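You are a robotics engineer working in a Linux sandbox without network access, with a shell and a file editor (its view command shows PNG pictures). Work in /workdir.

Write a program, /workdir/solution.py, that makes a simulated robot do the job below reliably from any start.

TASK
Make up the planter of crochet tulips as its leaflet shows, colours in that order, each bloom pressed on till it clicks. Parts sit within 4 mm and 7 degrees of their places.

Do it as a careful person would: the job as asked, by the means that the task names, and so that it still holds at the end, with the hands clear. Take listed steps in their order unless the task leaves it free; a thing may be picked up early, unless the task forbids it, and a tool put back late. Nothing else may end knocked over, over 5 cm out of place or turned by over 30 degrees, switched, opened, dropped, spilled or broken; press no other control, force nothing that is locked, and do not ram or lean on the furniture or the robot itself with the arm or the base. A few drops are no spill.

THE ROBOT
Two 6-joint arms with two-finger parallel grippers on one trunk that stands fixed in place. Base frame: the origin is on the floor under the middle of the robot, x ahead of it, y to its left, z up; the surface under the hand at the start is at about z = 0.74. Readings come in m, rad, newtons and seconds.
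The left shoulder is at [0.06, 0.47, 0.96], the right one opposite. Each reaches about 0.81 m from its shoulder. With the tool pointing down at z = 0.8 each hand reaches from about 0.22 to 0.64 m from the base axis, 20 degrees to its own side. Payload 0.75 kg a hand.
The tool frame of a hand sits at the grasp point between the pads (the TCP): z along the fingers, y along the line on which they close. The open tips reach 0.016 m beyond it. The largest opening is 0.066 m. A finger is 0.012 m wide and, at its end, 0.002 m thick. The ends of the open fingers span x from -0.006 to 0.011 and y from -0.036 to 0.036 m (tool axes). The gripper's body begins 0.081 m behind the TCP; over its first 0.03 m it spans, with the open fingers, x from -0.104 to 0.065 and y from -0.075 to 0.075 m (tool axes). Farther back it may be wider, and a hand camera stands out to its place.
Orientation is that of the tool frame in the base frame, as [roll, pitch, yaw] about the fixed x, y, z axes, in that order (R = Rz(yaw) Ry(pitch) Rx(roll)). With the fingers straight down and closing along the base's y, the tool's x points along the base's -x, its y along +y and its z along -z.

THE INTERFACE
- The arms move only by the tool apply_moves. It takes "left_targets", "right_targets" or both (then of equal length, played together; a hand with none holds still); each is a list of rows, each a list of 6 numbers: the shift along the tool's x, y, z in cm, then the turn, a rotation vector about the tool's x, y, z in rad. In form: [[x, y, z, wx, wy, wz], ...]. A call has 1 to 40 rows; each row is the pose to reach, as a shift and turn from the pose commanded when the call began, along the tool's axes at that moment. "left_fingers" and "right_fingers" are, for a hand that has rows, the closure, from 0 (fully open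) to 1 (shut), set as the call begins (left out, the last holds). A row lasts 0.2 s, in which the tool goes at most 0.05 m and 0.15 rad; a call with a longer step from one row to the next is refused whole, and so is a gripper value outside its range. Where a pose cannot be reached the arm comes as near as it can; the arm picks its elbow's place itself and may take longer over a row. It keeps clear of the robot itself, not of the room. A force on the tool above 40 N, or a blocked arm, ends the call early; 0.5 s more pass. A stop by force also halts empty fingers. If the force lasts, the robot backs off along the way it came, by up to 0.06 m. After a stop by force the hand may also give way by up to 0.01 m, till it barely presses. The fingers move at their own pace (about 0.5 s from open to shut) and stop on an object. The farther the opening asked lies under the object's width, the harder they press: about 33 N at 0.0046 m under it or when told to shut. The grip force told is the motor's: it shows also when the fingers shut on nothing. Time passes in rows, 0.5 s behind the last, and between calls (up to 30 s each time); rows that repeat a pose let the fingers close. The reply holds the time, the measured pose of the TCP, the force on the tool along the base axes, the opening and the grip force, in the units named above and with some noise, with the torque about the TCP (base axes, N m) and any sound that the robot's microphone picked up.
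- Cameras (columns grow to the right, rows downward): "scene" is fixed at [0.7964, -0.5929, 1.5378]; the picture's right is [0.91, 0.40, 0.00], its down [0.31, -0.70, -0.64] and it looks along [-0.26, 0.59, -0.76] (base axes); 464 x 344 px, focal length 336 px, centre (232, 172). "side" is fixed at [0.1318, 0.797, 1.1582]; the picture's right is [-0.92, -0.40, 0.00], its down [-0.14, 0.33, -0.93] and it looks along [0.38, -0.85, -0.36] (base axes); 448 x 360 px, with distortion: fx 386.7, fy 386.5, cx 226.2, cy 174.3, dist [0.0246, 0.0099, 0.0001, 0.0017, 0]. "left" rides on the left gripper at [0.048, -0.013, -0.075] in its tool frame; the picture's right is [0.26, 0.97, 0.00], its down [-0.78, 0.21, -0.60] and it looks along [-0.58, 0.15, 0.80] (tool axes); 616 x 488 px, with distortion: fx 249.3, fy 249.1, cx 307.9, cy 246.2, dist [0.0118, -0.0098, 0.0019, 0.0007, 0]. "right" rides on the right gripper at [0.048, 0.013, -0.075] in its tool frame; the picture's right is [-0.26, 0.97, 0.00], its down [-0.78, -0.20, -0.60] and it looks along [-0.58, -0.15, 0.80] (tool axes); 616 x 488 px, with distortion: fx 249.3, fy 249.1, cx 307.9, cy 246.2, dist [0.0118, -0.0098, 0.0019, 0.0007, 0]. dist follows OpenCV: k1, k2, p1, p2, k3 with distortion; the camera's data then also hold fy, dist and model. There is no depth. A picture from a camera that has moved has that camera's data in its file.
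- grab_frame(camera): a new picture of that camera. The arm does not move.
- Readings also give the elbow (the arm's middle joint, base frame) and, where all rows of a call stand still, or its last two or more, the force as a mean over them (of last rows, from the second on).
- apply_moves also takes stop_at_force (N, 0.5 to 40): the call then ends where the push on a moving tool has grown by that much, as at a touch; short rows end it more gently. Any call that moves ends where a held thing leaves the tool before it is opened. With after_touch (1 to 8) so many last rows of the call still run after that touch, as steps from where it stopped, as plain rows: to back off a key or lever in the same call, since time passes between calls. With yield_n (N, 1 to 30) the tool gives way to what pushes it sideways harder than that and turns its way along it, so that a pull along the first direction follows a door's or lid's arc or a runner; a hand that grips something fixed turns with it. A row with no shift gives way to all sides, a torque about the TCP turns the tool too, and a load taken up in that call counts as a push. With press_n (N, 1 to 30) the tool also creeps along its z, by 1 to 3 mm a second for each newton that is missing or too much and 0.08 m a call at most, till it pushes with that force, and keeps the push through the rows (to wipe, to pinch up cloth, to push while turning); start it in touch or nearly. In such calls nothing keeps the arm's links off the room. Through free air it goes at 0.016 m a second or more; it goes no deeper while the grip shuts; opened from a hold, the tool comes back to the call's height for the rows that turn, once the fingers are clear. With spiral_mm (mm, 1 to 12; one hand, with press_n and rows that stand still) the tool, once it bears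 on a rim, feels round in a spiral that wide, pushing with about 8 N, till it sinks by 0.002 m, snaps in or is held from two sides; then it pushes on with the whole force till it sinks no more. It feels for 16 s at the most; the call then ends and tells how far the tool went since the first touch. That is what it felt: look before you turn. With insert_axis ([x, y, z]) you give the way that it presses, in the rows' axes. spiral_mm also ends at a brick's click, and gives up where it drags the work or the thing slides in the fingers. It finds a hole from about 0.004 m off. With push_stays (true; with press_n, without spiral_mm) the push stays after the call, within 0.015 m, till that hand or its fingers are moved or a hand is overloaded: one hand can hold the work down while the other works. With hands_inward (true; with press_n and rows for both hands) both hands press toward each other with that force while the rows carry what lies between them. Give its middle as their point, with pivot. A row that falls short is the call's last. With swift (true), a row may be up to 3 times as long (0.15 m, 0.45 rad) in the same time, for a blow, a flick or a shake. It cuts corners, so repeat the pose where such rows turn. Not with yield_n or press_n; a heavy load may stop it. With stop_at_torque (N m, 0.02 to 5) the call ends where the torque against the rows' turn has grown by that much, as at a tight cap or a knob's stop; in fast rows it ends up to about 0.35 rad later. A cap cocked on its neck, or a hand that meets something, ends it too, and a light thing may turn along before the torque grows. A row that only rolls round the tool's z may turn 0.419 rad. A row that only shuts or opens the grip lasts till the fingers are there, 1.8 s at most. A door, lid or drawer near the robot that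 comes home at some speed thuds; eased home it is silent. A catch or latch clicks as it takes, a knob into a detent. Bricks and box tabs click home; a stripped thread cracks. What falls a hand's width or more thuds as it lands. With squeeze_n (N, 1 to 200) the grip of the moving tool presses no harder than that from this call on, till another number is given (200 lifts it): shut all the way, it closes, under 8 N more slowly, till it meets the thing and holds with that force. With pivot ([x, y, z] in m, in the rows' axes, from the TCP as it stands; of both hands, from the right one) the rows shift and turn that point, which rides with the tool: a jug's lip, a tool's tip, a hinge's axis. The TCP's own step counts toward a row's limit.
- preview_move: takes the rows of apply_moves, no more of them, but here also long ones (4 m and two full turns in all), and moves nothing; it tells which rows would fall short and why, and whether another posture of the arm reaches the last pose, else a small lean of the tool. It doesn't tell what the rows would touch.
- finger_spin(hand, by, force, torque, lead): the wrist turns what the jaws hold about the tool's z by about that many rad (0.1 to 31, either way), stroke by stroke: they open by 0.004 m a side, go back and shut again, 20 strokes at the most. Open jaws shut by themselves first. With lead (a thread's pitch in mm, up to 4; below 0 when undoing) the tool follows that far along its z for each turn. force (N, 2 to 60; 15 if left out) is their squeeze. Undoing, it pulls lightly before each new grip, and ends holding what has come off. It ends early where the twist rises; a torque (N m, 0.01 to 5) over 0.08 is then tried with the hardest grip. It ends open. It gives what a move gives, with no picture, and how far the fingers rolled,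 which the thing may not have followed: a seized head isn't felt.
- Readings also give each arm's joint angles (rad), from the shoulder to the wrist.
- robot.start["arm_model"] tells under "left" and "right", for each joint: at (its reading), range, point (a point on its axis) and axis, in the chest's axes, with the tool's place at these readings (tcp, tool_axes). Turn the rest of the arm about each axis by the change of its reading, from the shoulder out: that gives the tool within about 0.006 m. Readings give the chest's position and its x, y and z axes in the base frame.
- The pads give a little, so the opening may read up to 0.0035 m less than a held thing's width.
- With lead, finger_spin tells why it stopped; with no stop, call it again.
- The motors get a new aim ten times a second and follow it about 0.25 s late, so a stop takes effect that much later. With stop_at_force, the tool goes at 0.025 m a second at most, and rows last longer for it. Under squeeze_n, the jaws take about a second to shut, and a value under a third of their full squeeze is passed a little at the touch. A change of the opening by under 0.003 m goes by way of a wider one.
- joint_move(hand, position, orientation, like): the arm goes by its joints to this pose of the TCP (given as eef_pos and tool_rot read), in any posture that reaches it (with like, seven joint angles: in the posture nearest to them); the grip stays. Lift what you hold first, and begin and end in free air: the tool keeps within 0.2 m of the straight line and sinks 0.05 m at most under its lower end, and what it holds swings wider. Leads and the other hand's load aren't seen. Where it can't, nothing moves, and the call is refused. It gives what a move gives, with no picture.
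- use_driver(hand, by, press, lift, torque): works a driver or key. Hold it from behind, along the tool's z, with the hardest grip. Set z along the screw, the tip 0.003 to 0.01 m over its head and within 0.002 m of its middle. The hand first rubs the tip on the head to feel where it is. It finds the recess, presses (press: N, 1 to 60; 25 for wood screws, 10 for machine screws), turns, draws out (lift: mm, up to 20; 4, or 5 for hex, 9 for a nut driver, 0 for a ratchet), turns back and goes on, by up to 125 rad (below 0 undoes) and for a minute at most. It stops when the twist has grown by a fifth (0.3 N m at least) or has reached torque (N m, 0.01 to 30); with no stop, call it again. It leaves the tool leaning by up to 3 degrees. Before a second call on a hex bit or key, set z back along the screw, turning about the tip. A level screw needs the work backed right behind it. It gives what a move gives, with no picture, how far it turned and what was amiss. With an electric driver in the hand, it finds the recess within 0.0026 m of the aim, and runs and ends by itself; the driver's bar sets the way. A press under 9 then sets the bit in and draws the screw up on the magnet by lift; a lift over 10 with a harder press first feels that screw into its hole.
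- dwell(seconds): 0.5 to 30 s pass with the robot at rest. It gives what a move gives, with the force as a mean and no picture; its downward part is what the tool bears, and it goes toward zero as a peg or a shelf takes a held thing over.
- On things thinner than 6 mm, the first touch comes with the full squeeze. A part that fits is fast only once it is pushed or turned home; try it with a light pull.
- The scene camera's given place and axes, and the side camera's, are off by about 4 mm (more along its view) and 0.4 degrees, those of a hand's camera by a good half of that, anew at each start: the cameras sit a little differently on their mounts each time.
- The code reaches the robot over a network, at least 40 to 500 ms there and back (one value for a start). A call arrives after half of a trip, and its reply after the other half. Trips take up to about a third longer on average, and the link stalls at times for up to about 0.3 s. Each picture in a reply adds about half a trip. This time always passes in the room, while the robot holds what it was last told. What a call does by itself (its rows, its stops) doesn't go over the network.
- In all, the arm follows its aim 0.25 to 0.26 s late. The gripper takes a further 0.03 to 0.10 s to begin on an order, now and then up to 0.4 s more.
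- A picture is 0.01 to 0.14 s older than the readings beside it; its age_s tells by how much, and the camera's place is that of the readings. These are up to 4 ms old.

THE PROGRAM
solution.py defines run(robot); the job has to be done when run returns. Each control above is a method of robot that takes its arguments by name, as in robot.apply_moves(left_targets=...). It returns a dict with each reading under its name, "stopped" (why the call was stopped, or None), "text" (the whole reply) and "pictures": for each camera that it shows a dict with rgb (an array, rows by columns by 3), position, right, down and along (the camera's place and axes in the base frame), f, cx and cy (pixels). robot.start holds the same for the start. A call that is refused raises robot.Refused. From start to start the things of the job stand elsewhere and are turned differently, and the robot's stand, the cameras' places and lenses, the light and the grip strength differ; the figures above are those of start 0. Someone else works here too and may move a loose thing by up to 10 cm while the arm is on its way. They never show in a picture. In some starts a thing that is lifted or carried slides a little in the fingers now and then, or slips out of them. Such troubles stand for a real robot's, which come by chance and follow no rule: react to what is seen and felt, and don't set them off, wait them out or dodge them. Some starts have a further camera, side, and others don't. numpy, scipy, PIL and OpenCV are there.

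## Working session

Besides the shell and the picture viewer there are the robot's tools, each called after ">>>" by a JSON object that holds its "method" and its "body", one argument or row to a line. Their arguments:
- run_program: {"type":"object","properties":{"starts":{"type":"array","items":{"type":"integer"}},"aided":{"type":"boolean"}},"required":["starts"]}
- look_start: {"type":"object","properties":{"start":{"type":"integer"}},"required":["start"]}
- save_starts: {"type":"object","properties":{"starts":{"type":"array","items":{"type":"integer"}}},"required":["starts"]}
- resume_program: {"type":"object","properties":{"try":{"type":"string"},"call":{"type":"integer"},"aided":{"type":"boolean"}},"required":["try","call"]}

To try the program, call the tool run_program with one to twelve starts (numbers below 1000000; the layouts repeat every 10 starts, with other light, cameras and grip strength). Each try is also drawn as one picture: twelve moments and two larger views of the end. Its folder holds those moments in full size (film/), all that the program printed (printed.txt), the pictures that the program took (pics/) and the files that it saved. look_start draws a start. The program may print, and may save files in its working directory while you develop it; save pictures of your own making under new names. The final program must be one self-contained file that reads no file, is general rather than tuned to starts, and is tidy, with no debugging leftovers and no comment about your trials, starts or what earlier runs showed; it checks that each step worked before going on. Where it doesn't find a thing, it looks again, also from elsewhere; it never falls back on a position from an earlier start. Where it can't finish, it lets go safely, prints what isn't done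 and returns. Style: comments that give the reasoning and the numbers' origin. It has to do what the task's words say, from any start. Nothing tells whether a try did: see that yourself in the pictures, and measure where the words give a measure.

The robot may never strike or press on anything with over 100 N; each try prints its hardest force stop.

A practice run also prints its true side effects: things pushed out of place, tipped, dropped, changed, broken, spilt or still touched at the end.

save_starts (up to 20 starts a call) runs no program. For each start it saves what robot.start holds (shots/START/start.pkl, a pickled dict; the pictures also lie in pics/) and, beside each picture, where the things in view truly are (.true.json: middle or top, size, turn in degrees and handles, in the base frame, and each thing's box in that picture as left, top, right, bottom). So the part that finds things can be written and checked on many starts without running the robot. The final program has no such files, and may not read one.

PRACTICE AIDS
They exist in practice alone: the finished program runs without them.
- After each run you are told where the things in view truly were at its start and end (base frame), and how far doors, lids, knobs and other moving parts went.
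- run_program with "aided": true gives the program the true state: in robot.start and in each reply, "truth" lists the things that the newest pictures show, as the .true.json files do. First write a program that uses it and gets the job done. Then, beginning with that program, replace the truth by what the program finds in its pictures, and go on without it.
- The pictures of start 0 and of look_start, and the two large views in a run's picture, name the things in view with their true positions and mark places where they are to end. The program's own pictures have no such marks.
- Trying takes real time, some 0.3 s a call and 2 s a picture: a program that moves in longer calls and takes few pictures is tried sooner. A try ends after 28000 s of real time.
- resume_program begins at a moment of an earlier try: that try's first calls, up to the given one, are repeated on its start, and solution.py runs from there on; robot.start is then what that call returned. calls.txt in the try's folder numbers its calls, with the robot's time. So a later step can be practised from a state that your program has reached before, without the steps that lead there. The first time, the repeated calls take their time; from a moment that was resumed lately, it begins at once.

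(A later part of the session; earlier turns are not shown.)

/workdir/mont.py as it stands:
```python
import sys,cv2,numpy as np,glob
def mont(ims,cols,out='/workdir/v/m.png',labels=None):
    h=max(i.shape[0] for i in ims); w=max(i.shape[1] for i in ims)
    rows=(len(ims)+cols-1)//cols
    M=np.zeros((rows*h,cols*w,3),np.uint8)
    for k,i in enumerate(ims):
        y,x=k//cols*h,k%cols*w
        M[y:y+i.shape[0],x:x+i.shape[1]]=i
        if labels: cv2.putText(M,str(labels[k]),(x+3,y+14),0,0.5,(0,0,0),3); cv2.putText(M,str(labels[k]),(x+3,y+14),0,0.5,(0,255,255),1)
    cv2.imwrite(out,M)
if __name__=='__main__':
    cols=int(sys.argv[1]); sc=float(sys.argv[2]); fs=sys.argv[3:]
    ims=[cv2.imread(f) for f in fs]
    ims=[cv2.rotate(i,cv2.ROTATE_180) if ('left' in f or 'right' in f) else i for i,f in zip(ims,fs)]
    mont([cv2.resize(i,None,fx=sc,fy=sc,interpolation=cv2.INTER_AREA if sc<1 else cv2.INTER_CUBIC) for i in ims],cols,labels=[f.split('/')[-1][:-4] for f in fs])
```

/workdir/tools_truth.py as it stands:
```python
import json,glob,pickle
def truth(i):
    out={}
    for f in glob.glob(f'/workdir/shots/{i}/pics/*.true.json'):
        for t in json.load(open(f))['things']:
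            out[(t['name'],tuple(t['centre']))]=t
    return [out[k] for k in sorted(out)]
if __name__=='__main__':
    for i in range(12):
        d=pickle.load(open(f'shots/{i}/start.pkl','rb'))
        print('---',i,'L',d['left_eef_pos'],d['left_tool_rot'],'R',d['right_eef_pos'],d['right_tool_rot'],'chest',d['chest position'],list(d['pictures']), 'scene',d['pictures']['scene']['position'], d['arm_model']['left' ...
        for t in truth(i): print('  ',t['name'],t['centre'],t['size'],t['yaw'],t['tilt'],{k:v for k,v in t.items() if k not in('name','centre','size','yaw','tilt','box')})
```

```bash
cd /workdir && cat src/15_colours.py src/17_shapes.py src/40_fitting.py
```

```text
# ----------------------------------------------------------------------------
# Colours
# ----------------------------------------------------------------------------

# Each material's range of hue (degrees), saturation and brightness, in a picture
# that is balanced so that the dark grey fingers read FINGER_GREY. The last that
# fits wins.
FINGER_GREY = 0.17
MATERIALS = {
    "other": ((-180, 180), (0, 1), (0, 9)),
    "white": ((-180, 180), (0, 0.2), (0.36, 9)),
    "dark": ((-180, 180), (0, 1), (0, 0.36)),
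    "shade": ((-180, -120), (0.17, 0.6), (0.1, 0.3)),  # on the table
    "table": ((-180, -120), (0.1, 0.45), (0.3, 9)),
    "purple": ((-115, -60), (0.33, 1), (0.1, 9)),
    "pink": ((-55, -10), (0.24, 0.7), (0.25, 9)),
    "soil": ((10, 29), (0.33, 1), (0.07, 0.62)),
    "clay": ((4, 20), (0.3, 1), (0.25, 9)),
    "wood": ((29, 52), (0.22, 0.7), (0.16, 9)),
    "red": ((-12, 7), (0.56, 1), (0.15, 9)),
    "yellow": ((38, 66), (0.62, 1), (0.2, 9)),
    "green": ((68, 160), (0.28, 1), (0.09, 9)),
}
COLOUR = {name: k for k, name in enumerate([*MATERIALS, "hidden"])}


def label_colours(rgb, grey, hands):
    """The index of each pixel's material.

    grey is how this camera shows its fingers; hands masks where a hand may be.
    """
    balanced = cv2.GaussianBlur(rgb.astype(np.float32), (0, 0), 0.6) * np.float32(FINGER_GREY / grey)
    hsv = cv2.cvtColor(balanced, cv2.COLOR_RGB2HSV)
    hsv[..., 0] = wrap(hsv[..., 0], 360)
    labels = np.zeros(rgb.shape[:2], np.uint8)
    for k, ranges in enumerate(MATERIALS.values()):
        low, high = np.array(ranges, float).T
        labels[cv2.inRange(hsv, low, high) > 0] = k
    # Where red is burnt out, white paper takes on the table's hue.
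    burnt = cv2.dilate(cv2.blur(rgb[..., 0], (3, 3)), np.ones((7, 7))) > 244
    labels[burnt & (labels == COLOUR["table"])] = COLOUR["white"]
    labels[hands & (hsv[..., 2] < 0.55) & (labels <= COLOUR["table"])] = COLOUR["hidden"]
    return labels


# ----------------------------------------------------------------------------
# Shapes of the parts and of the hand. Their sizes are in mm, taken from close-ups.
# ----------------------------------------------------------------------------

class Solid:
    """A body made of convex pieces, each given as (its materials, its corners in mm).

    Seen from below, any piece may show the materials in underside too.
    """

    def __init__(self, pieces, spacing=2.5 * MM, underside=""):
        self.spacing = spacing
        self.hulls = [ConvexHull(np.array(corners, float) * MM) for _, corners in pieces]
        self.corners = np.vstack([hull.points[hull.vertices] for hull in self.hulls])
        self.middle = (self.corners.min(0) + self.corners.max(0)) / 2
        self.radius = length(self.corners - self.middle).max()
        self.accepts = np.array([[name in names.split() for name in COLOUR] for names, _ in pieces])
        self.underside = np.array([name in underside.split() for name in COLOUR])
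        faces = [np.unique(hull.equations.round(6), axis=0) for hull in self.hulls]
        self.first = np.r_[0, np.cumsum([len(face) for face in faces])[:-1]]
        self.normals, self.offsets = np.vstack(faces)[:, :3], np.vstack(faces)[:, 3]
        self.flat = np.array([np.ptp(hull.points[:, 2]) < 0.5 * MM for hull in self.hulls])

    def gaps(self, points):
        """Distance of points from each piece: below 0 inside, a little short off corners."""
        return np.maximum.reduceat(points @ self.normals.T + self.offsets, self.first, axis=-1)

    def gap(self, points):
        return self.gaps(points).min(-1)

    def entries(self, eye, rays, swell=0.0):
        """How far along each ray from eye each piece is met (inf if it is missed)."""
        closing = -(rays @ self.normals.T)
        way = (eye @ self.normals.T + self.offsets - swell) / np.where(np.abs(closing) < 1e-9, 1e-9, closing)
        enter = np.maximum.reduceat(np.where(closing > -1e-9, way, -np.inf), self.first, axis=-1)
        leave = np.minimum.reduceat(np.where(closing > -1e-9, np.inf, way), self.first, axis=-1)
        return np.where((enter < leave) & (leave > 0), enter, np.inf)

    @cached_property
    def creases(self):
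        """Points along all edges: place, edge (one share of it), both faces' normals, piece."""
        found = []
        for piece, hull in enumerate(self.hulls):
            for i, neighbours in enumerate(hull.neighbors):
                for j in neighbours[neighbours > i]:
                    normals = hull.equations[[i, j], :3]
                    if length(normals[0] - normals[1]) > 1e-4:
                        a, b = hull.points[np.intersect1d(hull.simplices[i], hull.simplices[j])]
                        count = int(np.ceil(length(b - a) / self.spacing))
                        found += [(a + (b - a) * (k + 0.5) / count, (b - a) / count, normals, piece)
                                  for k in range(count)]
        return [np.array(column) for column in zip(*found)]

    def outline(self, eye):
        """The silhouette seen from eye: points, outward directions, lengths and pieces."""
        points, edges, normals, piece = self.creases
        facing = apply(normals, eye - points) > 0
        rim = (facing[:, 0] != facing[:, 1]) & self.accepts.any(1)[piece]
        points, edges, normals, piece = points[rim], edges[rim], normals[rim], piece[rim]
        across = np.cross(edges, unit(points - eye))
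        outward = unit(across) * np.sign((across * normals.sum(1)).sum(1))[:, None]
        rays = points + 0.7 * MM * outward - eye
        met = self.entries(eye, unit(rays))[:, ~self.flat].min(1, initial=np.inf)
        # A flat piece is a mark on the others: only what lies before it spoils its rim.
        free = np.where(self.flat[piece], met > length(rays) - 3 * MM, np.isinf(met))
        return points[free], outward[free], length(across[free]), piece[free]

    @cached_property
    def skin(self):
        """Points all over the surface, about 4 mm apart."""
        random = np.random.default_rng(0)
        points = [self.corners]
        for hull in self.hulls:
            for triangle in hull.points[hull.simplices]:
                longest = length(triangle - np.roll(triangle, 1, axis=0)).max()
                area = length(np.cross(*(triangle[1:] - triangle[0]))) / 2
                points.append(random.dirichlet([1] * 3, int(area / MM ** 2 / 2 + longest / MM)) @ triangle)
        points = np.vstack(points)
        points = points[self.gap(points) > -0.3 * MM]
        return points[np.unique(np.floor(points / (4 * MM)), axis=0, return_index=True)[1]]


def lathe(*profile, at=(0, 0), sides=20):
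    """Corners of a turned piece, from (radius, height) pairs."""
    angles = 2 * np.pi * np.arange(sides) / sides
    grown = 1 + (np.pi / sides) ** 2 / 6  # the polygon is as wide as the circle on average
    return [(at[0] + grown * r * np.cos(a), at[1] + grown * r * np.sin(a), z) for r, z in profile for a in angles]


def block(x, y, z):
    return list(itertools.product(x, y, z))


def slab(long, wide, z, bevel=0.0):
    """A block about the z axis, with its upright edges bevelled."""
    a, b = long / 2, wide / 2
    return block((-a, a), (bevel - b, b - bevel), z) + block((bevel - a, a - bevel), (-b, b), z)


def blades():
    """A leaf pair's two blades; each station is (outward, height, width)."""
    stations = [(9.4, 21.3, 12.5), (13.5, 37.3, 18.4), (21.6, 57.3, 16), (33.3, 72.3, 6)]
    return [[(x * w / 2, side * (y + thick), z) for y, z, w in pair for x in (-1, 1) for thick in (-1, 1)]
            for side in (-1, 1) for pair in zip(stations, stations[1:])]


HOLES = np.array([(125 - 50 * k, 8 * (-1) ** (k + 1), 52.5) for k in range(6)]) * MM
# The holes differ in depth, as the tulips on the leaflet do in height: so much higher than the middle ones a stem stands.
STEM_RISES = np.array([-10, 12, 0, 0, 12]) * MM

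PLANTER = Solid([("clay", slab(299, 67, (0,), 6) + slab(308.4, 76.5, (3.6, 44), 6) + slab(303.5, 71.5, (46,), 6))], 7 * MM)
EYELET_RINGS = [("wood", lathe((7.6, 52.3), (7.6, 52.5), at=hole / MM, sides=16)) for hole in HOLES]
EYELETS = Solid(EYELET_RINGS)  # all that shows well of the pad once it is in the planter
PAD = Solid([("soil dark", slab(286, 54, (0, 28))), ("soil dark", slab(289, 57.8, (28, 52)))] + EYELET_RINGS, 7 * MM)
RACK = Solid([("wood other soil dark white", slab(260, 50, (0, 30), 2))], 7 * MM)
STEM = Solid([("wood", lathe((1.75, 0), (3.25, 7), (3.25, 22), sides=12)),
              ("green", lathe((3.3, 22), (3.3, 121.5), sides=12)),
              ("", lathe((1.8, 121.5), (1.8, 135), sides=8))])
LEAVES = Solid([("green", corners)
                for corners in [lathe((10.5, 0), (12, 1.3), (12, 5.8)), lathe((9.2, 5.8), (9.2, 26.3))] + blades()])
TOADSTOOL = Solid([("wood", lathe((1.75, 0), (3.25, 7), (3.25, 20), sides=12)),
                   ("white dark", lathe((9.3, 20.5), (9.5, 24), (8.1, 41.5))),
                   ("red", lathe((15.8, 41.5), (17, 43), (16.4, 50), (11.6, 56), (2.5, 59)))],
                  underside="white clay other")  # cream, with a thin red rim that blurs to other hues
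BLOOMS = {colour: Solid([(colour + " green", lathe((9.5, 0.7), (13.9, 5), (14.8, 7))),
                         (colour + " dark" * (colour == "white"),  # white yarn looks dark in the hand's shadow
                          lathe((14.8, 7), (16, 10), (16.9, 16), (17.2, 22), (16.5, 29), (15.4, 35), (14, 40)))])
          for colour in ("red", "yellow", "purple", "white", "pink")}

# The hand in the tool frame. FINGER is the one on the +y side with the jaws shut.
FINGER = Solid([("", block((-1, 10), (0, 2), (16, 8)) + block((-26, 27), (3, 29), (-45, -81)))])
HAND_BODY = Solid([("", block((42, 66), (-35, 35), (-100, -69))),  # the camera
                   ("", block((-38, 42), (-75, 75), (-100, -75))),  # the fingers' rail
                   ("", block((-104, -38), (-30, 30), (-135, -85))),  # the bracket on top
                   ("", block((-38, 38), (-40, 40), (-235, -100)))])  # motor and wrist


# The robot's trunk is a beam along the table's near side. This is its upper front edge,
# measured in pictures, and moved out by what the robot's own guard keeps free.
TRUNK_X, TRUNK_Z = 0.17 + 12 * MM, 0.833 + 12 * MM
TRUNK_SKIN = np.array([(TRUNK_X - max(way, 0), y, TRUNK_Z + min(way, 0))
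                       for way in np.arange(-10, 11) * 0.01 for y in np.arange(-0.6, 0.6, 0.01)])


def hand_entry(tool, opening, eye, rays, swell=0.0, body=True):
    """How far along each ray from eye a hand is met (inf if it is missed)."""
    eye, rays = tool.local(eye), rays @ tool.R
    met = [FINGER.entries(eye * mirror - [0, opening / 2, 0], rays * mirror, swell)
           for mirror in np.array([[1, 1, 1], [1, -1, 1]])]
    return np.concatenate(met + [HAND_BODY.entries(eye, rays, swell)] * body, axis=-1).min(-1)


# ----------------------------------------------------------------------------
# Measuring parts: their outlines are fitted to the colour edges in the pictures
# ----------------------------------------------------------------------------

@dataclass
class Guess:
    """Where a shape is thought to be, and by how much that may be off.

    spread holds the likely shifts along and turns about the axes of frame (by
    default the base's axes at the shape's origin). The parts in screens may hide
    some of the shape; those in rivals have its colour, and spoil its outline from behind too.
    """
    shape: Solid
    pose: Pose
    spread: np.ndarray
    frame: Pose = None
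    screens: list = ()
    rivals: list = ()
    firm: bool = False  # true if it is not to be looked for farther away
    agreement: float = 0.0  # after a fit: the share of its outline that the pictures confirm
    shown: float = 0.0  # and how long the confirmed outline is, in all views together
    marked: float = 0.0  # the same share for its marks alone (the pad's eyelets); 0.25 if none are in view
    covariance: np.ndarray = None

    def __post_init__(self):
        self.frame = self.frame or Pose(self.pose.p, np.eye(3))

    def doubt(self, point):
        """After a fit: the standard error of a point of the shape, in the worst level direction."""
        lever = self.frame.local(self.pose.place(point))
        J = (self.frame.R @ np.c_[np.eye(3), -cross_matrix(lever)])[:2]
        return np.sqrt(np.linalg.eigvalsh(J @ self.covariance @ J.T)[-1])


def spread(shift_mm, turn_degrees):
    return np.r_[np.broadcast_to(shift_mm, 3) * MM, np.broadcast_to(turn_degrees, 3) * DEG]


@dataclass
class Trace:
    """The part of an outline that no hand hides, and how far out its edge is seen (or nan)."""
    points: np.ndarray
    outward: np.ndarray
    span: np.ndarray
    piece: np.ndarray
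    pixel: np.ndarray
    offset: np.ndarray


def trace(guess, view, reach, fine):
    """Look across the outline, up to reach each way, for where the piece's colour ends."""
    eye = guess.pose.local(view.pose.p)
    points, outward, span, piece = guess.shape.outline(eye)
    points, outward = guess.pose.place(points), outward @ guess.pose.R.T
    rays, usable = unit(points - view.pose.p), np.ones(len(points), bool)
    for part in guess.screens:
        usable &= part.met(view.pose.p, rays, 1.5 * MM) > (1 if part in guess.rivals else length(points - view.pose.p))
    points, outward, span, piece = points[usable], outward[usable], span[usable], piece[usable]
    pixel, at = view.pixel_size(points), view.project(points)
    across = (view.project(points + 0.1 * MM * outward) - at) / (0.1 * MM)
    pace = np.maximum(reach / 10, 0.45 * pixel)
    ticks = np.arange(-14.5, 15)
    samples = at[:, None] + (pace[:, None] * ticks)[..., None] * across[:, None]
    labels = view.labels_at(samples)
    accepts = guess.shape.accepts | guess.shape.underside & (eye[2] < 0)
    own, hidden = accepts[piece[:, None], labels], labels == COLOUR["hidden"]
    if (own & (labels == COLOUR["white"])).any():  # white yarn ends where brighter paper or wall begins
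        brightness = view.colours_at(samples).sum(-1)
        own &= (labels != COLOUR["white"]) | (brightness < 1.3 * np.percentile(brightness[:, :10], 75, axis=1)[:, None])

    def windows(flags):
        return np.lib.stride_tricks.sliding_window_view(flags, 5, axis=1).mean(-1)

    places = ticks[5:-4] - 0.5
    drop = windows(own)[:, :-5] - windows(own)[:, 5:] - 2 * windows(hidden)[:, 5:]
    best = (drop - 0.02 * np.abs(places)).argmax(1)
    found = drop[np.arange(len(best)), best] > 0.5
    offset = np.where(found, places[best] * pace, np.nan)
    if fine and found.any():
        offset[found] = sharpen(view, at[found], across[found], offset[found])
    plain = found | ~hidden[:, 10:20].any(1)
    return Trace(points[plain], outward[plain], span[plain], piece[plain], pixel[plain], offset[plain])


def sharpen(view, at, across, offset):
    """Place edges to a fraction of a pixel: add up how much of the inner colour lies across each."""
    ticks = np.linspace(-2.75, 2.75, 12)
    pixel = 1 / length(across)
    for _ in range(3):
        places = offset[:, None] + pixel[:, None] * ticks
        colours = view.colours_at(at[:, None] + places[..., None] * across[:, None])
        outer = colours[:, -2:].mean(1)
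        contrast = colours[:, :2].mean(1) - outer
        share = apply(colours[:, 2:-2] - outer[:, None], contrast) / (length(contrast)[:, None] ** 2 + 1)
        offset = offset + pixel * np.clip((np.clip(share, -0.2, 1.2) - 0.5).sum(1) / 2, -1, 1)
    return np.where(length(contrast) > 12, offset, np.nan)


def fit(guesses, views, reach=8 * MM):
    """Move the guesses till their outlines lie on the edges in all views.

    Each view may turn by the 2 mrad that calibration leaves open. Shapes that are
    fitted together share that error, so it drops out of the way between them. Blur
    and shade may also swell each outline by 0.5 mm, so its size tells little of its distance.
    """
    per_view = [2e-3] * 3 + [0.5 * MM] * len(guesses)
    scale = np.r_[np.concatenate([guess.spread for guess in guesses]), per_view * len(views)]
    starts, x = [guess.frame.inverse() @ guess.pose for guess in guesses], np.zeros(len(scale))
    reaches = list(reach * 0.7 ** np.arange(max(np.log(reach / (2 * MM)) / np.log(1 / 0.7), 1))) + [0] * 3
    for reach in reaches:
        normal, slope = np.diag(scale ** -2), -x / scale ** 2
        for k, guess in enumerate(guesses):
            seen, shown = np.zeros((2, len(guess.shape.hulls)))
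            for j, view in enumerate(views):
                edge = trace(guess, view, max(reach, 2 * MM), fine=not reach)
                np.add.at(seen, edge.piece, edge.span)
                found = np.isfinite(edge.offset)
                points, outward, span = edge.points[found], edge.outward[found], edge.span[found]
                facing = outward @ guess.frame.R
                J = np.c_[facing, np.cross(guess.frame.local(points) - x[6 * k:6 * k + 3], facing),
                          np.cross(points - view.pose.p, outward), np.ones(len(points))]
                first = 6 * len(guesses) + len(per_view) * j
                index = np.r_[6 * k:6 * k + 6, first:first + 3, first + 3 + k]
                miss = edge.offset[found] - J[:, 6:] @ x[index[6:]]
                # An edge is good to half a pixel, and stitches make it 0.4 mm rough.
                noise = np.hypot(0.5 * edge.pixel[found], 0.4 * MM)
                weight = span / (4 * MM) / noise ** 2 / (1 + (miss / (1.5 * noise + reach / 2)) ** 2) ** 2
                normal[np.ix_(index, index)] += J.T * weight @ J
                slope[index] += J.T * weight @ miss
                np.add.at(shown, edge.piece[found], span * (np.abs(miss) < 2 * noise))
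            guess.shown, guess.agreement = shown.sum(), shown.sum() / (seen.sum() + 10 * MM)
            guess.marked = (shown @ guess.shape.flat + 25 * MM) / (seen @ guess.shape.flat + 100 * MM)
        covariance = np.linalg.inv(normal)
        x += covariance @ slope
        for k, guess in enumerate(guesses):
            own = slice(6 * k, 6 * k + 6)
            guess.pose = guess.frame @ Pose(x[own][:3], turn(x[own][3:])) @ starts[k]
            guess.covariance = covariance[own, own]


def fit_widely(guesses, views, reach):
    """Like fit, but a guess that fits badly is also tried from starts that lie a few times its spread away."""
    firsts, random = [replace(guess, spread=2 * guess.spread) for guess in guesses], np.random.default_rng(0)
    fit(guesses, views, reach)
    moved = False
    for guess, first in zip(guesses, firsts):
        best = guess
        for x in random.normal(size=(20, 6)) * 1.3 * first.spread:
            if best.agreement > 0.6 or guess.firm:
                break
            other = replace(first, pose=first.frame @ Pose(x[:3], turn(x[3:])) @ first.frame.inverse() @ first.pose)
            fit([other], views, reach)
            if other.agreement > 0.5 and other.agreement * other.shown > 1.3 * best.agreement * best.shown:
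                best, moved = other, True
        guess.pose = best.pose
    if moved:
        fit(guesses, views, 2 * MM)
```

```bash
cd /workdir && cat src/60_bench.py src/85_run.py; cat dev/padface.py
```

```text
# ----------------------------------------------------------------------------
# The bench: what is where, and looking and moving about on it
# ----------------------------------------------------------------------------

# Places of the left camera (x, y, z) and the spots on the table that it looks at
# (x, y); the right one mirrors them. They cover all that the arm can reach from
# several sides, and turn each joint enough to calibrate it.
SURVEY = np.array([(.25, .45, 1.10, .40, .45), (.45, .52, 1.12, .64, .47), (.42, .50, 1.05, .45, .10),
                   (.55, .40, 1.10, .50, .17), (.52, .33, 1.10, .70, .28), (.46, .16, 1.06, .76, .00),
                   (.38, .12, 1.12, .56, .02), (.28, .08, 1.10, .40, -.06), (.32, .14, 1.05, .70, .20),
                   (.35, .22, 1.08, .50, .42), (.30, .25, 1.12, .48, .24), (.22, .30, 1.10, .30, .14),
                   (.24, .16, 1.10, .25, -.02), (.27, .42, 1.10, .26, .26), (.30, .42, 1.05, .62, .05)])

KIT = [PLANTER_KIND, PAD_KIND, RACK_KIND, *BLOOM_KINDS.values(), TOADSTOOL_KIND] + [LEAVES_KIND, STEM_KIND] * 5
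SEEN_WELL = 0.4  # true parts have half of their outline or more confirmed, ghosts a quarter


class Bench:
    def __init__(self, robot):
        self.link = Link(robot)
        self.arms = list(self.link.arms.values())
        self.parts = [Part(kind) for kind in KIT]
        self.planter, self.pad, self.rack = self.parts[:3]
        self.clutter = Clutter()

    def placed(self, without=()):
        """The parts whose places are known, apart from those in a hand."""
        held = [arm.held for arm in self.arms]
        return [part for part in self.parts if not part.lost and part not in held and part not in without]

    def space(self, arm, without=(), other_postures=None, extra=()):
        """What an arm must avoid, with the other arm where it is or in the given postures."""
        other = arm.other
        postures = [other.q] if other_postures is None else other_postures
        moving = [arm_skin(other, q, other.opening) for q in postures]
        if other.held:
            moving += [other.chain.tool(q).place(other.load) for q in postures]
        return Space(arm, np.vstack([self.clutter.skin, *extra] + [part.skin for part in self.placed(without)]),
                     np.vstack(moving))

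    def go(self, arm, q, opening=None):
        """Take an arm to a posture by a free way, setting the fingers to opening where there is most room."""
        space = self.space(arm)
        if opening is not None and abs(opening - arm.opening) > 2 * MM:
            path = space.route(arm.q, q, min(arm.opening, opening))
            room = space.room(path, max(arm.opening, opening))
            roomy = np.argmax(room >= min(room.max(), TRAVEL_ROOM))
            if roomy:
                arm.follow(path[:roomy + 1])
            arm.fingers(opening)
        if np.abs(q - arm.q).max() > 0.02:
            arm.follow(space.route(arm.q, q, arm.opening, arm.load))

    def park(self, arm):
        self.go(arm, arm.parked)
        if not arm.aim_known:
            arm.regain_aim()

    def retreat(self, arm):
        """Park an arm from wherever it got stuck."""
        for away in ((0, 0), (10 * MM, 30 * MM), (40 * MM, 0), (40 * MM, 30 * MM)):
            try:
                if any(away):
                    arm.straight(backed_off(arm.tool, away), stride=0.006, learn=False)
                return self.park(arm)
            except Trouble as trouble:
                print(f"While backing off: {trouble}.")

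    def look(self, arm):
        """Take a picture, and note the loose parts that are no longer where they were."""
        view = arm.look()
        self.clutter.carve(view)
        for part in self.placed():
            if not part.fitted and length(part.pose.p - view.pose.p) < 0.45 and view.emptiness(part.skin) > 0.55:
                print(f"The {part.kind.name} has left its place.")
                part.lost = True
        return view

    def tour(self, shift=(0, 0, 0)):
        """Pictures of the whole table from above all things, with the cameras shifted so from their usual places."""
        views = []
        for arm in [arm for arm in self.arms if not arm.held]:
            mirror = np.array([1, np.sign(arm.chain.shoulder[1]), 1])
            self.park(arm.other)
            for row in SURVEY:
                pose = arm.looking((row[:3] + shift) * mirror, np.r_[row[3:], TABLE_Z + 0.02] * mirror, 14 * DEG)
                q = arm.chain.solve(pose)
                if arm.chain.possible(q):
                    with contextlib.suppress(NoWay):
                        self.go(arm, q, FULL_OPENING)
                        views.append(arm.look())
            self.park(arm)
        return views

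    def survey(self):
        """Calibrate the arms and find the kit. Returns the pictures."""
        for arm in self.arms:
            arm.follow(np.linspace(arm.q, arm.parked, 20), learn=False)
            arm.regain_aim()
        views = self.tour()
        for arm in self.arms:
            arm.learn_camera([view for view in views if view.arm is arm])
        calibrate(views, {arm.side: arm.chain for arm in self.arms})
        self.find_lost(Slices(views), standing_only=True)
        self.level(views)
        for view in views:
            self.clutter.carve(view)
        self.clutter.forget(self.placed())
        return views

    def level(self, views):
        """Calibration leaves the table a few mm off level: fit a plane through the parts' feet."""
        feet = np.array([part.pose.p - part.kind.rests[0].p for part in self.placed()])
        if len(feet) < 8:
            raise Hopeless("the kit is not on the table")
        middle = feet.mean(0)
        slope = least_squares(lambda slope: (feet - middle) @ np.r_[slope[:2], 1] + slope[2], np.zeros(3),
                              loss="soft_l1", f_scale=1 * MM).x
        R = swing(unit(np.r_[slope[:2], 1]), UP)
        anchor = Pose(np.r_[middle[:2], TABLE_Z + slope[2]] - R @ middle, R)
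        for arm in self.arms:
            arm.chain.anchor = anchor
        for thing in views + self.placed():
            thing.pose = anchor @ thing.pose
        for part in self.placed():
            guess = self.guess(part, 3)
            fit([guess], views, 3 * MM)
            part.pose = guess.pose

    def around(self, part):
        """The parts that may hide a part, and the green ones among them if it is green."""
        held = [arm.held for arm in self.arms if arm.held]
        for arm in self.arms:
            if arm.held:
                arm.held.pose = arm.tool @ arm.grip
        screens = [other for other in self.placed() + held if other is not part]
        return screens, [other for other in screens if {part.kind, other.kind} <= {STEM_KIND, LEAVES_KIND}]

    def guess(self, part, shift_mm):
        """A guess that a part is where it was last seen, resting as it did."""
        kind, pose, lean = part.kind, part.pose, 2.5
        if part is self.pad and part.fitted:
            pose, lean = standing(*pose.p[:2], yaw_of(pose), TABLE_Z + PAD_KIND.seat), 0.1
        elif abs(pose.R[2, 2]) > 0.99 and abs(part.skin[:, 2].min() - TABLE_Z) < 4 * MM:
            pose, lean = standing(*pose.p[:2], yaw_of(pose)) if pose.R[2, 2] > 0 else pose, 0.3
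        swivel = np.clip(shift_mm * MM / length(kind.shape.corners[:, :2]).max() / DEG, 0.5, 6)
        return Guess(kind.shape, pose, spread((shift_mm, shift_mm, 1), (lean, lean, swivel)), None, *self.around(part))

    def planted_guess(self, part, rise_mm):
        """A guess that a part rides on the axis of its hole, in which a stem may lean. Leaves turn at a touch."""
        mouth = min(self.pad.pose.place(HOLES), key=lambda mouth: length(mouth[:2] - part.pose.p[:2]))
        return Guess(part.kind.shape, standing(*mouth[:2], yaw_of(part.pose), part.pose.p[2]),
                     spread((1.5, 1.5, rise_mm), (2, 2, 15 if part.kind is LEAVES_KIND else 1)),
                     Pose(mouth, np.eye(3)), *self.around(part))

    def find_lost(self, slices, standing_only=False):
        lost = [part for part in self.parts if part.lost]
        for kind in dict.fromkeys(part.kind for part in lost):
            wanted = [part for part in lost if part.kind is kind]
            rests = kind.rests[:1] if standing_only else kind.rests
            taken = [part for part in self.placed() if not (part.fitted and self.planter.lost)]
            near = [part.pose.p for part in wanted if part.pose and part not in (self.planter, self.rack)]
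            for part, guess in zip(wanted, slices.find(kind, len(wanted), rests, taken, near)):
                self.update(part, guess.pose)

    def search(self):
        """Find the parts that are lost, with the cameras at other places each time."""
        for shift in ((0, 0, 0), (-0.04, 0.04, -0.03), (0.03, -0.03, 0.03)):
            if any(part.lost for part in self.parts):
                self.find_lost(Slices(self.tour(shift)))
        lost = [part.kind.name for part in self.parts if part.lost]
        if lost:
            raise Hopeless(f"these can't be found: {', '.join(lost)}")

    def update(self, part, pose):
        """Note where a part is. All that is fitted rides with the planter and the pad."""
        if part is self.planter and part.pose or part is self.pad and part.fitted:
            shift = part.kind.like(pose, part.pose) @ part.pose.inverse()
            shift.R = turn(rotvec_of(shift.R))  # or rounding errors would double at each update
            for rider in self.parts:
                if rider.fitted or rider is self.planter:
                    rider.pose = shift @ rider.pose
        else:
            part.pose = part.kind.like(pose, part.pose) if part.fitted else pose
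        part.lost = False

    def watch(self, arm, points, eyes, nearest, without=(), other_postures=None, steepness=30 * DEG):
        """Take an arm to the best place from which it sees these points, and look."""
        space = self.space(arm, other_postures=other_postures)
        for q in itertools.islice(lookouts(space, points, self.placed(without), eyes, nearest, steepness), 6):
            try:
                self.go(arm, q, FULL_OPENING)
            except NoWay:
                continue
            return self.look(arm)
        raise Trouble(f"the {arm.side} arm has no place to watch from")


# ----------------------------------------------------------------------------
# The job
# ----------------------------------------------------------------------------

MOST_MOVES, MOST_TROUBLES = 120, 30  # the job takes 17 moves, and as many again for rests and checks


class Job(Planner):
    def __init__(self, robot):
        super().__init__(robot)
        self.inspected = None  # the step before which all earlier work has been looked over
        self.made_room = set()  # pairs of a part and the one for which it has been moved aside

    def carry_out(self, move, part, slot=None):
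        if not move.arm:
            raise Trouble(f"there is no way to move the {part.kind.name}")
        if move.arm.held is not part:
            self.take(part, move)
        if move.spoilt:
            return
        if move.last:
            self.fit_in(move, slot)
        else:
            self.set_down(move.arm, move.target)

    def prepare(self):
        """Make one move toward having the planter at its site and room around it. Returns whether one was needed."""
        in_the_way = self.in_the_way()
        if in_the_way:
            move, part = self.plan_aside(in_the_way)
            if move.arm or self.path and any(swept(part, self.path) for part in in_the_way):
                self.carry_out(move, part)
                return True
        if self.path and misfit(PLANTER_KIND, self.planter.pose, self.path[-1]) < 5:
            self.path = None
        if self.path:
            self.drag(*self.plan_drag())
        return bool(self.path)

    def fill(self, step):
        """Make one move toward filling a step's slots."""
        kinds = dict.fromkeys(slot.kind for slot in step if not slot.part)
        for slot in [slot for kind in kinds for slot in self.open_slots(kind)]:
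            move, part = self.plan(self.loose(slot.kind), slot)
            if move.arm:
                return self.carry_out(move, part, slot)
        # Other parts stand too close to these, or they lie awkwardly.
        wanted = [part for kind in kinds for part in self.loose(kind)]
        places = np.array([part.pose.p for part in wanted])
        gaps = {part: level_gaps(part.skin, places, 0.15).min() for part in self.movable() if part not in wanted}
        for neighbour in sorted(gaps, key=gaps.get):
            if gaps[neighbour] >= 0.15 or (neighbour, wanted[0]) in self.made_room:
                continue
            self.made_room.add((neighbour, wanted[0]))
            move = self.plan_aside([neighbour])[0]
            if move.arm:
                return self.carry_out(move, neighbour)
        for part in wanted:
            move = self.plan_rough(part)
            if move.arm:
                return self.take(part, move)
        for part in wanted:
            part.lost = True  # it may lie otherwise than it seemed to
        raise Trouble(f"there is no way to fit the {part.kind.name}")

    def go_on_with(self, arm, step):
        """Move the part that a hand still holds. One that keeps missing is set down, to be taken anew."""
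        part = arm.held
        self.park(arm.other)
        slots = [slot for slot in self.open_slots(part.kind) if slot in step and not self.path]
        for slot in slots + [None] if arm.misses < 4 else [None] + slots:
            move = (self.plan([part], slot) if slot else self.plan_aside([part]))[0]
            if move.arm:
                return self.carry_out(move, part, slot)
        self.put_away(arm)

    def correct(self, slot):
        """Adjust a part that seems to sit badly, if a second look agrees."""
        slot.corrections += 1
        self.inspect([slot])
        if not slot.done:
            if slot.clicked:  # where a tulip sinks to tells on which side of its foot it was let go
                slot.bias = 0.7 * slot.bias - 0.8 * MM * unit(slot.lean)
            move, self.inspected = self.plan_adjusting(slot), None
            if move.arm:
                self.adjust(slot, move)

    def advance(self):
        """Make the next move. Returns whether anything was left to do."""
        step = next((step for step in self.steps if not all(slot.settled for slot in step)), [])
        holder = next((arm for arm in self.arms if arm.held), None)
        askew = next((slot for slot in step if slot.part and not slot.settled), None)
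        if holder:
            self.go_on_with(holder, step)
        elif askew:
            self.correct(askew)
        elif step != self.inspected:  # parts may have been brushed or have sunk aside; a stem sits well if its bloom does
            self.inspected = step
            self.inspect([slot for later in self.steps[2:] for slot in later if slot.part])
        elif not step:
            return False
        elif self.pad.fitted or not self.prepare():
            self.fill(step)
        return True

    def inspect(self, slots):
        """Measure the parts in these slots anew, from two sides and from so far that the pad shows too."""
        views, spots = [], []
        for slot in slots:
            spot = np.r_[slot.plumb.p[:2], self.pad.pose.place(HOLES[0])[2]]
            if all(length(spot - other) > 70 * MM for other in spots):  # a picture takes in the next holes too
                spots.append(spot)
                arm, eyes = min(self.arms, key=lambda arm: length(arm.chain.shoulder - spot)), []
                self.park(arm.other)
                for _ in range(2):
                    views.append(self.watch(arm, spot + np.outer([0, 60, 120], UP) * MM, eyes, 0.2, self.parts))
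                    eyes.append(views[-1].pose.p)
        for slot in slots:
            self.check(slot, views)

    def begin(self):
        """Calibrate, find the kit and read the leaflet."""
        colours = read_leaflet(self.survey()) or read_leaflet(self.tour((0.04, 0, -0.02)))
        if not colours:
            raise Hopeless("the leaflet can't be read")
        print("The leaflet shows, from the left:", ", ".join(colours))
        self.lay_out(colours)

    def work(self):
        troubles = 0
        for _ in range(MOST_MOVES):
            try:
                self.decided &= not self.planter.lost
                if self.planter.lost or not any(arm.held for arm in self.arms):
                    self.search()
                if not self.decided and not self.pad.fitted:
                    self.choose_site()
                if not self.advance():
                    return
            except Trouble as trouble:
                print(f"Trouble: {trouble}.")
                troubles += 1
                if troubles > MOST_TROUBLES:
                    break
                for arm in sorted(self.arms, key=lambda arm: arm.held is not None):
                    self.retreat(arm)
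        raise Hopeless("too much went wrong")

    def put_away(self, arm):
        """Put a held part down on the nearest free spot, just as it hangs in the fingers."""
        part, pose = arm.held, arm.tool @ arm.grip
        rest = Pose(-(part.kind.shape.corners @ pose.R[2]).min() * UP, pose.R)
        stop = Stop(self.space(arm), part.kind, self.resting_places(part, [rest])[0],
                    [Hold(arm.grip.inverse(), arm.hold.width)], SETTING_RISE)
        self.set_down(arm, stop.places[stop.best()[:2]])

    def finish(self):
        """Leave the hands empty and clear of everything."""
        for arm in self.arms:
            with contextlib.suppress(Trouble):
                if arm.held:
                    self.put_away(arm)
            with contextlib.suppress(Trouble):
                if arm.held:
                    self.let_go(arm)
            self.retreat(arm)


def run(robot):
    job = Job(robot)
    try:
        job.begin()
        job.work()
    except (Hopeless, Trouble) as reason:
        print(f"Giving up: {reason}.")
    finally:
        job.finish()
    undone = [slot.kind.name for slot in job.slots if not slot.done] if job.slots else ["all parts"]
    print("Not fitted as they should be: " + ", ".join(undone) if undone else "The planter is made up.")
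# which way up does the pad lie?  all 4 rolls fitted at the place that was found, for every tour with a loose pad
exec(open('/workdir/lib.py').read())
import re
def cases(run):
    for l in open(rundir(run)+'/log.txt'):
        m=re.match(r'\[(\d+) .*find pad (\d+) \[\((?:np.float64\()?([\d.]+)\)?, \[([-\d., ]+)\], (?:np.float64\()?([-\d.]+)',l)
        if m: yield int(m[1]),int(m[2]),np.array(eval(m[4]))*MM,float(m[5])
out=[]
for run in sys.argv[1:]:
    link,V,st=load(run)
    for call,n,p,up in cases(run):
        if call<70 and int(run[-1])%3: continue
        W=[v for v in V if v.call<=call][-n:]
        t=[t for v in W for t in v.truth if 'pad' in t['name']][-1]
        S=Slices(W); res=[]
        c=np.array(t['centre'])
        for rest in PAD_KIND.rests[:1]+[PAD_KIND.rests[2],PAD_KIND.rests[3]]:
            C=S.candidates(PAD,rest,np.arange(0,np.pi if abs(rest.R[2,2])>.99 else 2*np.pi,7*MM/.147),4)
            C=[q for q in C if length((q.place(PAD.middle)-c)[:2])<.04][:1]
            for q in C:
              for flip in ([0] if abs(rest.R[2,2])>.99 else [0,1]):
                m=q.place(PAD.middle); F=standing(*m[:2],np.pi*flip,0)@standing(*-m[:2],0,0)
                g=Guess(PAD,F@q,spread((8,8,5),(.5,.5,10) if abs(rest.R[2,2])>.99 else (4,4,10))); fit([g],W)
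                res.append('z%.0f a%.2f m%.2f =%.0f'%(g.pose.R[2,2],g.agreement,g.marked,g.agreement**3*g.shown*g.marked/MM))
        print(run,call,'tilt',t['tilt'],'found',up,'|',*[r+' |' for r in res],flush=True)
```

```bash
cd /workdir && cat lib.py | head -80; ls runs | tail -30; grep -n "find\|PRINT" runs/054_start133/log.txt | cut -c1-200 | head -50
```

```text
import sys,glob,pickle,time,types,os; sys.path.insert(0,'/workdir')
for _f in sorted(glob.glob('/workdir/src/*.py')): exec(compile(open(_f).read(),_f,'exec'))
from mont import mont
from tools_truth import truth
np.set_printoptions(precision=2,suppress=True,linewidth=170)
def toview(d,link):
    v=View.__new__(View); v.__dict__.update({k:x for k,x in d.items() if k not in('hands','cache','tool')}); v.pose=Pose(*d['pose']); v.arm=link.arms[d['side']]; o=v.arm.other
    v.other=(o,o.chain.solve(Pose(np.array([0.30,np.sign(o.chain.shoulder[1])*0.5,1.05]),leaning(0,0.1))),.066)
    if 'hands' in d:
        p,R,op=d['hands'][o.side]; v.other=(o,o.chain.solve(Pose(p,R)),op); v.tools={s:Pose(*h[:2]) for s,h in d['hands'].items()}
    return v
def bgr(v,rot=True): return np.ascontiguousarray(v.rgb[::-1,::-1,::-1] if rot else v.rgb[...,::-1])
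def survey(n):
    d=pickle.load(open(f'/workdir/data/cal{n}.pkl','rb'))
    link=Link(types.SimpleNamespace(start=d['start']))
    for s,a in link.arms.items(): a.chain.errors=d['errors'][s]
    V=[toview(x,link) for x in d['views']]
    for a in link.arms.values(): a.learn_camera([v for v in V if v.arm is a])
    return link,V,d['points']
PAL={'other':(128,128,0),'white':(255,255,255),'dark':(60,60,60),'shade':(40,60,120),'table':(120,160,220),'purple':(140,0,220),'pink':(255,130,200),'soil':(110,60,10),'clay':(255,110,40),'wood':(240,210,140),'red':(255,0,0),'yellow':(255,240,0),'green':(0,190,0),'hidden':(0,0,0)}
def labim(L): return np.array([PAL[k][::-1] for k in COLOUR],np.uint8)[L]
def crop(v,gs,px=300,c=None,half=None,gamma=.7,lab=False,found=True):
    """zoom on guesses with model outline (cyan) and found edges (magenta)"""
    if c is None: c=gs[0].pose.place(gs[0].shape.corners).mean(0)
    if half is None: half=length(gs[0].pose.place(gs[0].shape.corners)-c).max()*1.2
    uv=v.project(c); h=half/v.pixel_size(c); k=px/(2*h)
    M=np.array([[-k,0,px/2+k*uv[0]],[0,-k,px/2+k*uv[1]]])
    im=cv2.warpAffine(labim(v.labels) if lab else (255*(v.rgb[...,::-1]/255.)**gamma).astype(np.uint8),M,(px,px),flags=cv2.INTER_NEAREST if lab else cv2.INTER_CUBIC)
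    def dots(P,col):
        for x,y in v.project(P)@M[:,:2].T+M[:,2]:
            if 0<=x<px and 0<=y<px: cv2.circle(im,(int(x*4),int(y*4)),4,col,-1,cv2.LINE_AA,2)
    for g in gs:
        P=g.shape.outline(g.pose.local(v.pose.p))[0]
        if len(P): dots(g.pose.place(P),(255,255,0))
        if found:
            e=trace(g,v,2*MM,True); ok=np.isfinite(e.offset)
            if ok.any(): dots(e.points[ok]+e.outward[ok]*e.offset[ok,None],(255,0,255))
    return im
ALLK={k.name:k for k in [PLANTER_KIND,PAD_KIND,RACK_KIND,STEM_KIND,LEAVES_KIND,TOADSTOOL_KIND,*BLOOM_KINDS.values()]}
def world(n):
    d=pickle.load(open(f'/workdir/data/cal{n}.pkl','rb')); w=pickle.load(open(f'/workdir/data/world{n}.pkl','rb'))
    link=Link(types.SimpleNamespace(start=d['start']))
    for s,a in link.arms.items(): a.chain.errors=d['errors'][s]; a.chain.anchor=Pose(*w['anchor']); a.q=a.parked
    C=Clutter(); C.seen_through=w['seen'][-len(C.cells):]
    return link,[Part(ALLK[k],Pose(p,R)) for k,p,R in w['parts']],C
SHAPES=dict(PLANTER=PLANTER,PAD=PAD,EYELETS=EYELETS,RACK=RACK,STEM=STEM,LEAVES=LEAVES,TOADSTOOL=TOADSTOOL,**BLOOMS)
def rundir(r):
    return sorted(glob.glob(f'/workdir/runs/{r}*' if r else '/workdir/runs/*'))[-1]
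View.rgb=cached_property(lambda v:cv2.imread(v.file)[...,::-1].copy()); View.rgb.__set_name__(View,'rgb')
def load(r=''):
    d=pickle.load(open(rundir(r)+'/views.pkl','rb')); link=Link(types.SimpleNamespace(start=d['start'])); V=[]
    F=sorted((f for f in glob.glob(rundir(r)+'/pics/*.png') if '/000_' not in f),key=lambda f:int(f.split('/')[-1].split('_')[0]))[-len(d['views']):]
    for a,s in zip(link.arms.values(),d['state']['arms']):
        a.chain.errors=s['errors']; a.chain.anchor=Pose(*s['anchor']); a.grey=s['grey']; a.finger_pixels=s['finger_pixels']
    for x in d['views']:
        v=View.__new__(View); v.__dict__.update(x); v.pose=Pose(*x['pose']); v.arm=link.arms[x['side']]; v.other=(v.arm.other,*x['oq']); v.file=F[len(V)]; V.append(v)
        if x['call']<67 and len(V)<=30 and 'ck66.pkl' in os.listdir(rundir(r)): v.pose=v.arm.chain.camera(v.q)
    return link,V,d['state']
def guesses(rec,before=False):
    G=[]
    for n,p,b,sp,f,sc in rec:
        S=[Part(ALLK[k],Pose(*q)) for k,q,_ in sc]; G.append(Guess(SHAPES[n],Pose(*(b if before else p)),sp,Pose(*f),S,[s for s,x in zip(S,sc) if x[2]]))
    return G
050_start115
050_start116
050_start117
050_start118
050_start119
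050_start120
050_start121
051_start115
051_start119
051_start122
051_start123
051_start124
051_start125
051_start126
051_start127
051_start128
051_start130
052_start115
053_start115
054_start131
054_start132
054_start133
054_start134
054_start135
054_start136
054_start137
054_start138
054_start139
054_start140
055_start132
1:[66 125s]   find planter 30 [(np.float64(0.92), [609.0, 126.0, 739.0], np.float64(1.0))]
2:[66 125s]   find pad 30 [(np.float64(0.89), [438.0, 75.0, 738.0], np.float64(1.0))]
3:[66 125s]   find rack 30 [(np.float64(0.84), [499.0, 342.0, 738.0], np.float64(1.0))]
4:[66 125s]   find red bloom 30 [(np.float64(0.99), [276.0, 43.0, 739.0], np.float64(1.0))]
5:[66 125s]   find yellow bloom 30 [(np.float64(0.96), [719.0, -180.0, 740.0], np.float64(1.0))]
6:[66 125s]   find purple bloom 30 [(np.float64(0.99), [484.0, -264.0, 741.0], np.float64(1.0))]
7:[66 125s]   find white bloom 30 [(np.float64(0.71), [549.0, -106.0, 742.0], np.float64(1.0))]
8:[66 125s]   find pink bloom 30 [(np.float64(0.92), [321.0, 133.0, 739.0], np.float64(1.0))]
9:[66 125s]   find toadstool 30 [(np.float64(0.59), [512.0, 223.0, 738.0], np.float64(1.0))]
10:[66 125s]   find leaf pair 30 [(np.float64(0.73), [709.0, 411.0, 737.0], np.float64(1.0)), (np.float64(0.76), [778.0, 480.0, 736.0], np.float64(1.0)), (np.float64(0.74), [444.0, 496.0, 737.0], np.f
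11:[66 125s]   find stem 30 [(np.float64(0.53), [604.0, 330.0, 743.0], np.float64(1.0)), (np.float64(0.54), [520.0, 339.0, 743.0], np.float64(1.0)), (np.float64(0.52), [478.0, 344.0, 742.0], np.float6
12:[124 267s] PRINT The leaflet shows, from the left: red, yellow, purple, white, pink
17:[127 303s] PRINT The white bloom has left its place.
19:[127 303s] PRINT Trouble: the white bloom is not where it was.
20:[191 425s]   find white bloom 30 [(np.float64(0.71), [472.0, -127.0, 786.0], np.float64(-1.0))]
231:[890 1860s] PRINT Trouble: the white bloom can't be made out in the fingers.
237:[900 1903s] PRINT Trouble: the white bloom can't be made out in the fingers.
241:[913 1939s] PRINT Trouble: the white bloom is not where it was.
242:[977 2061s]   find white bloom 30 [(np.float64(0.61), [516.0, -65.0, 781.0], np.float64(-1.0))]
349:[1201 2671s] PRINT END done=17/17
```

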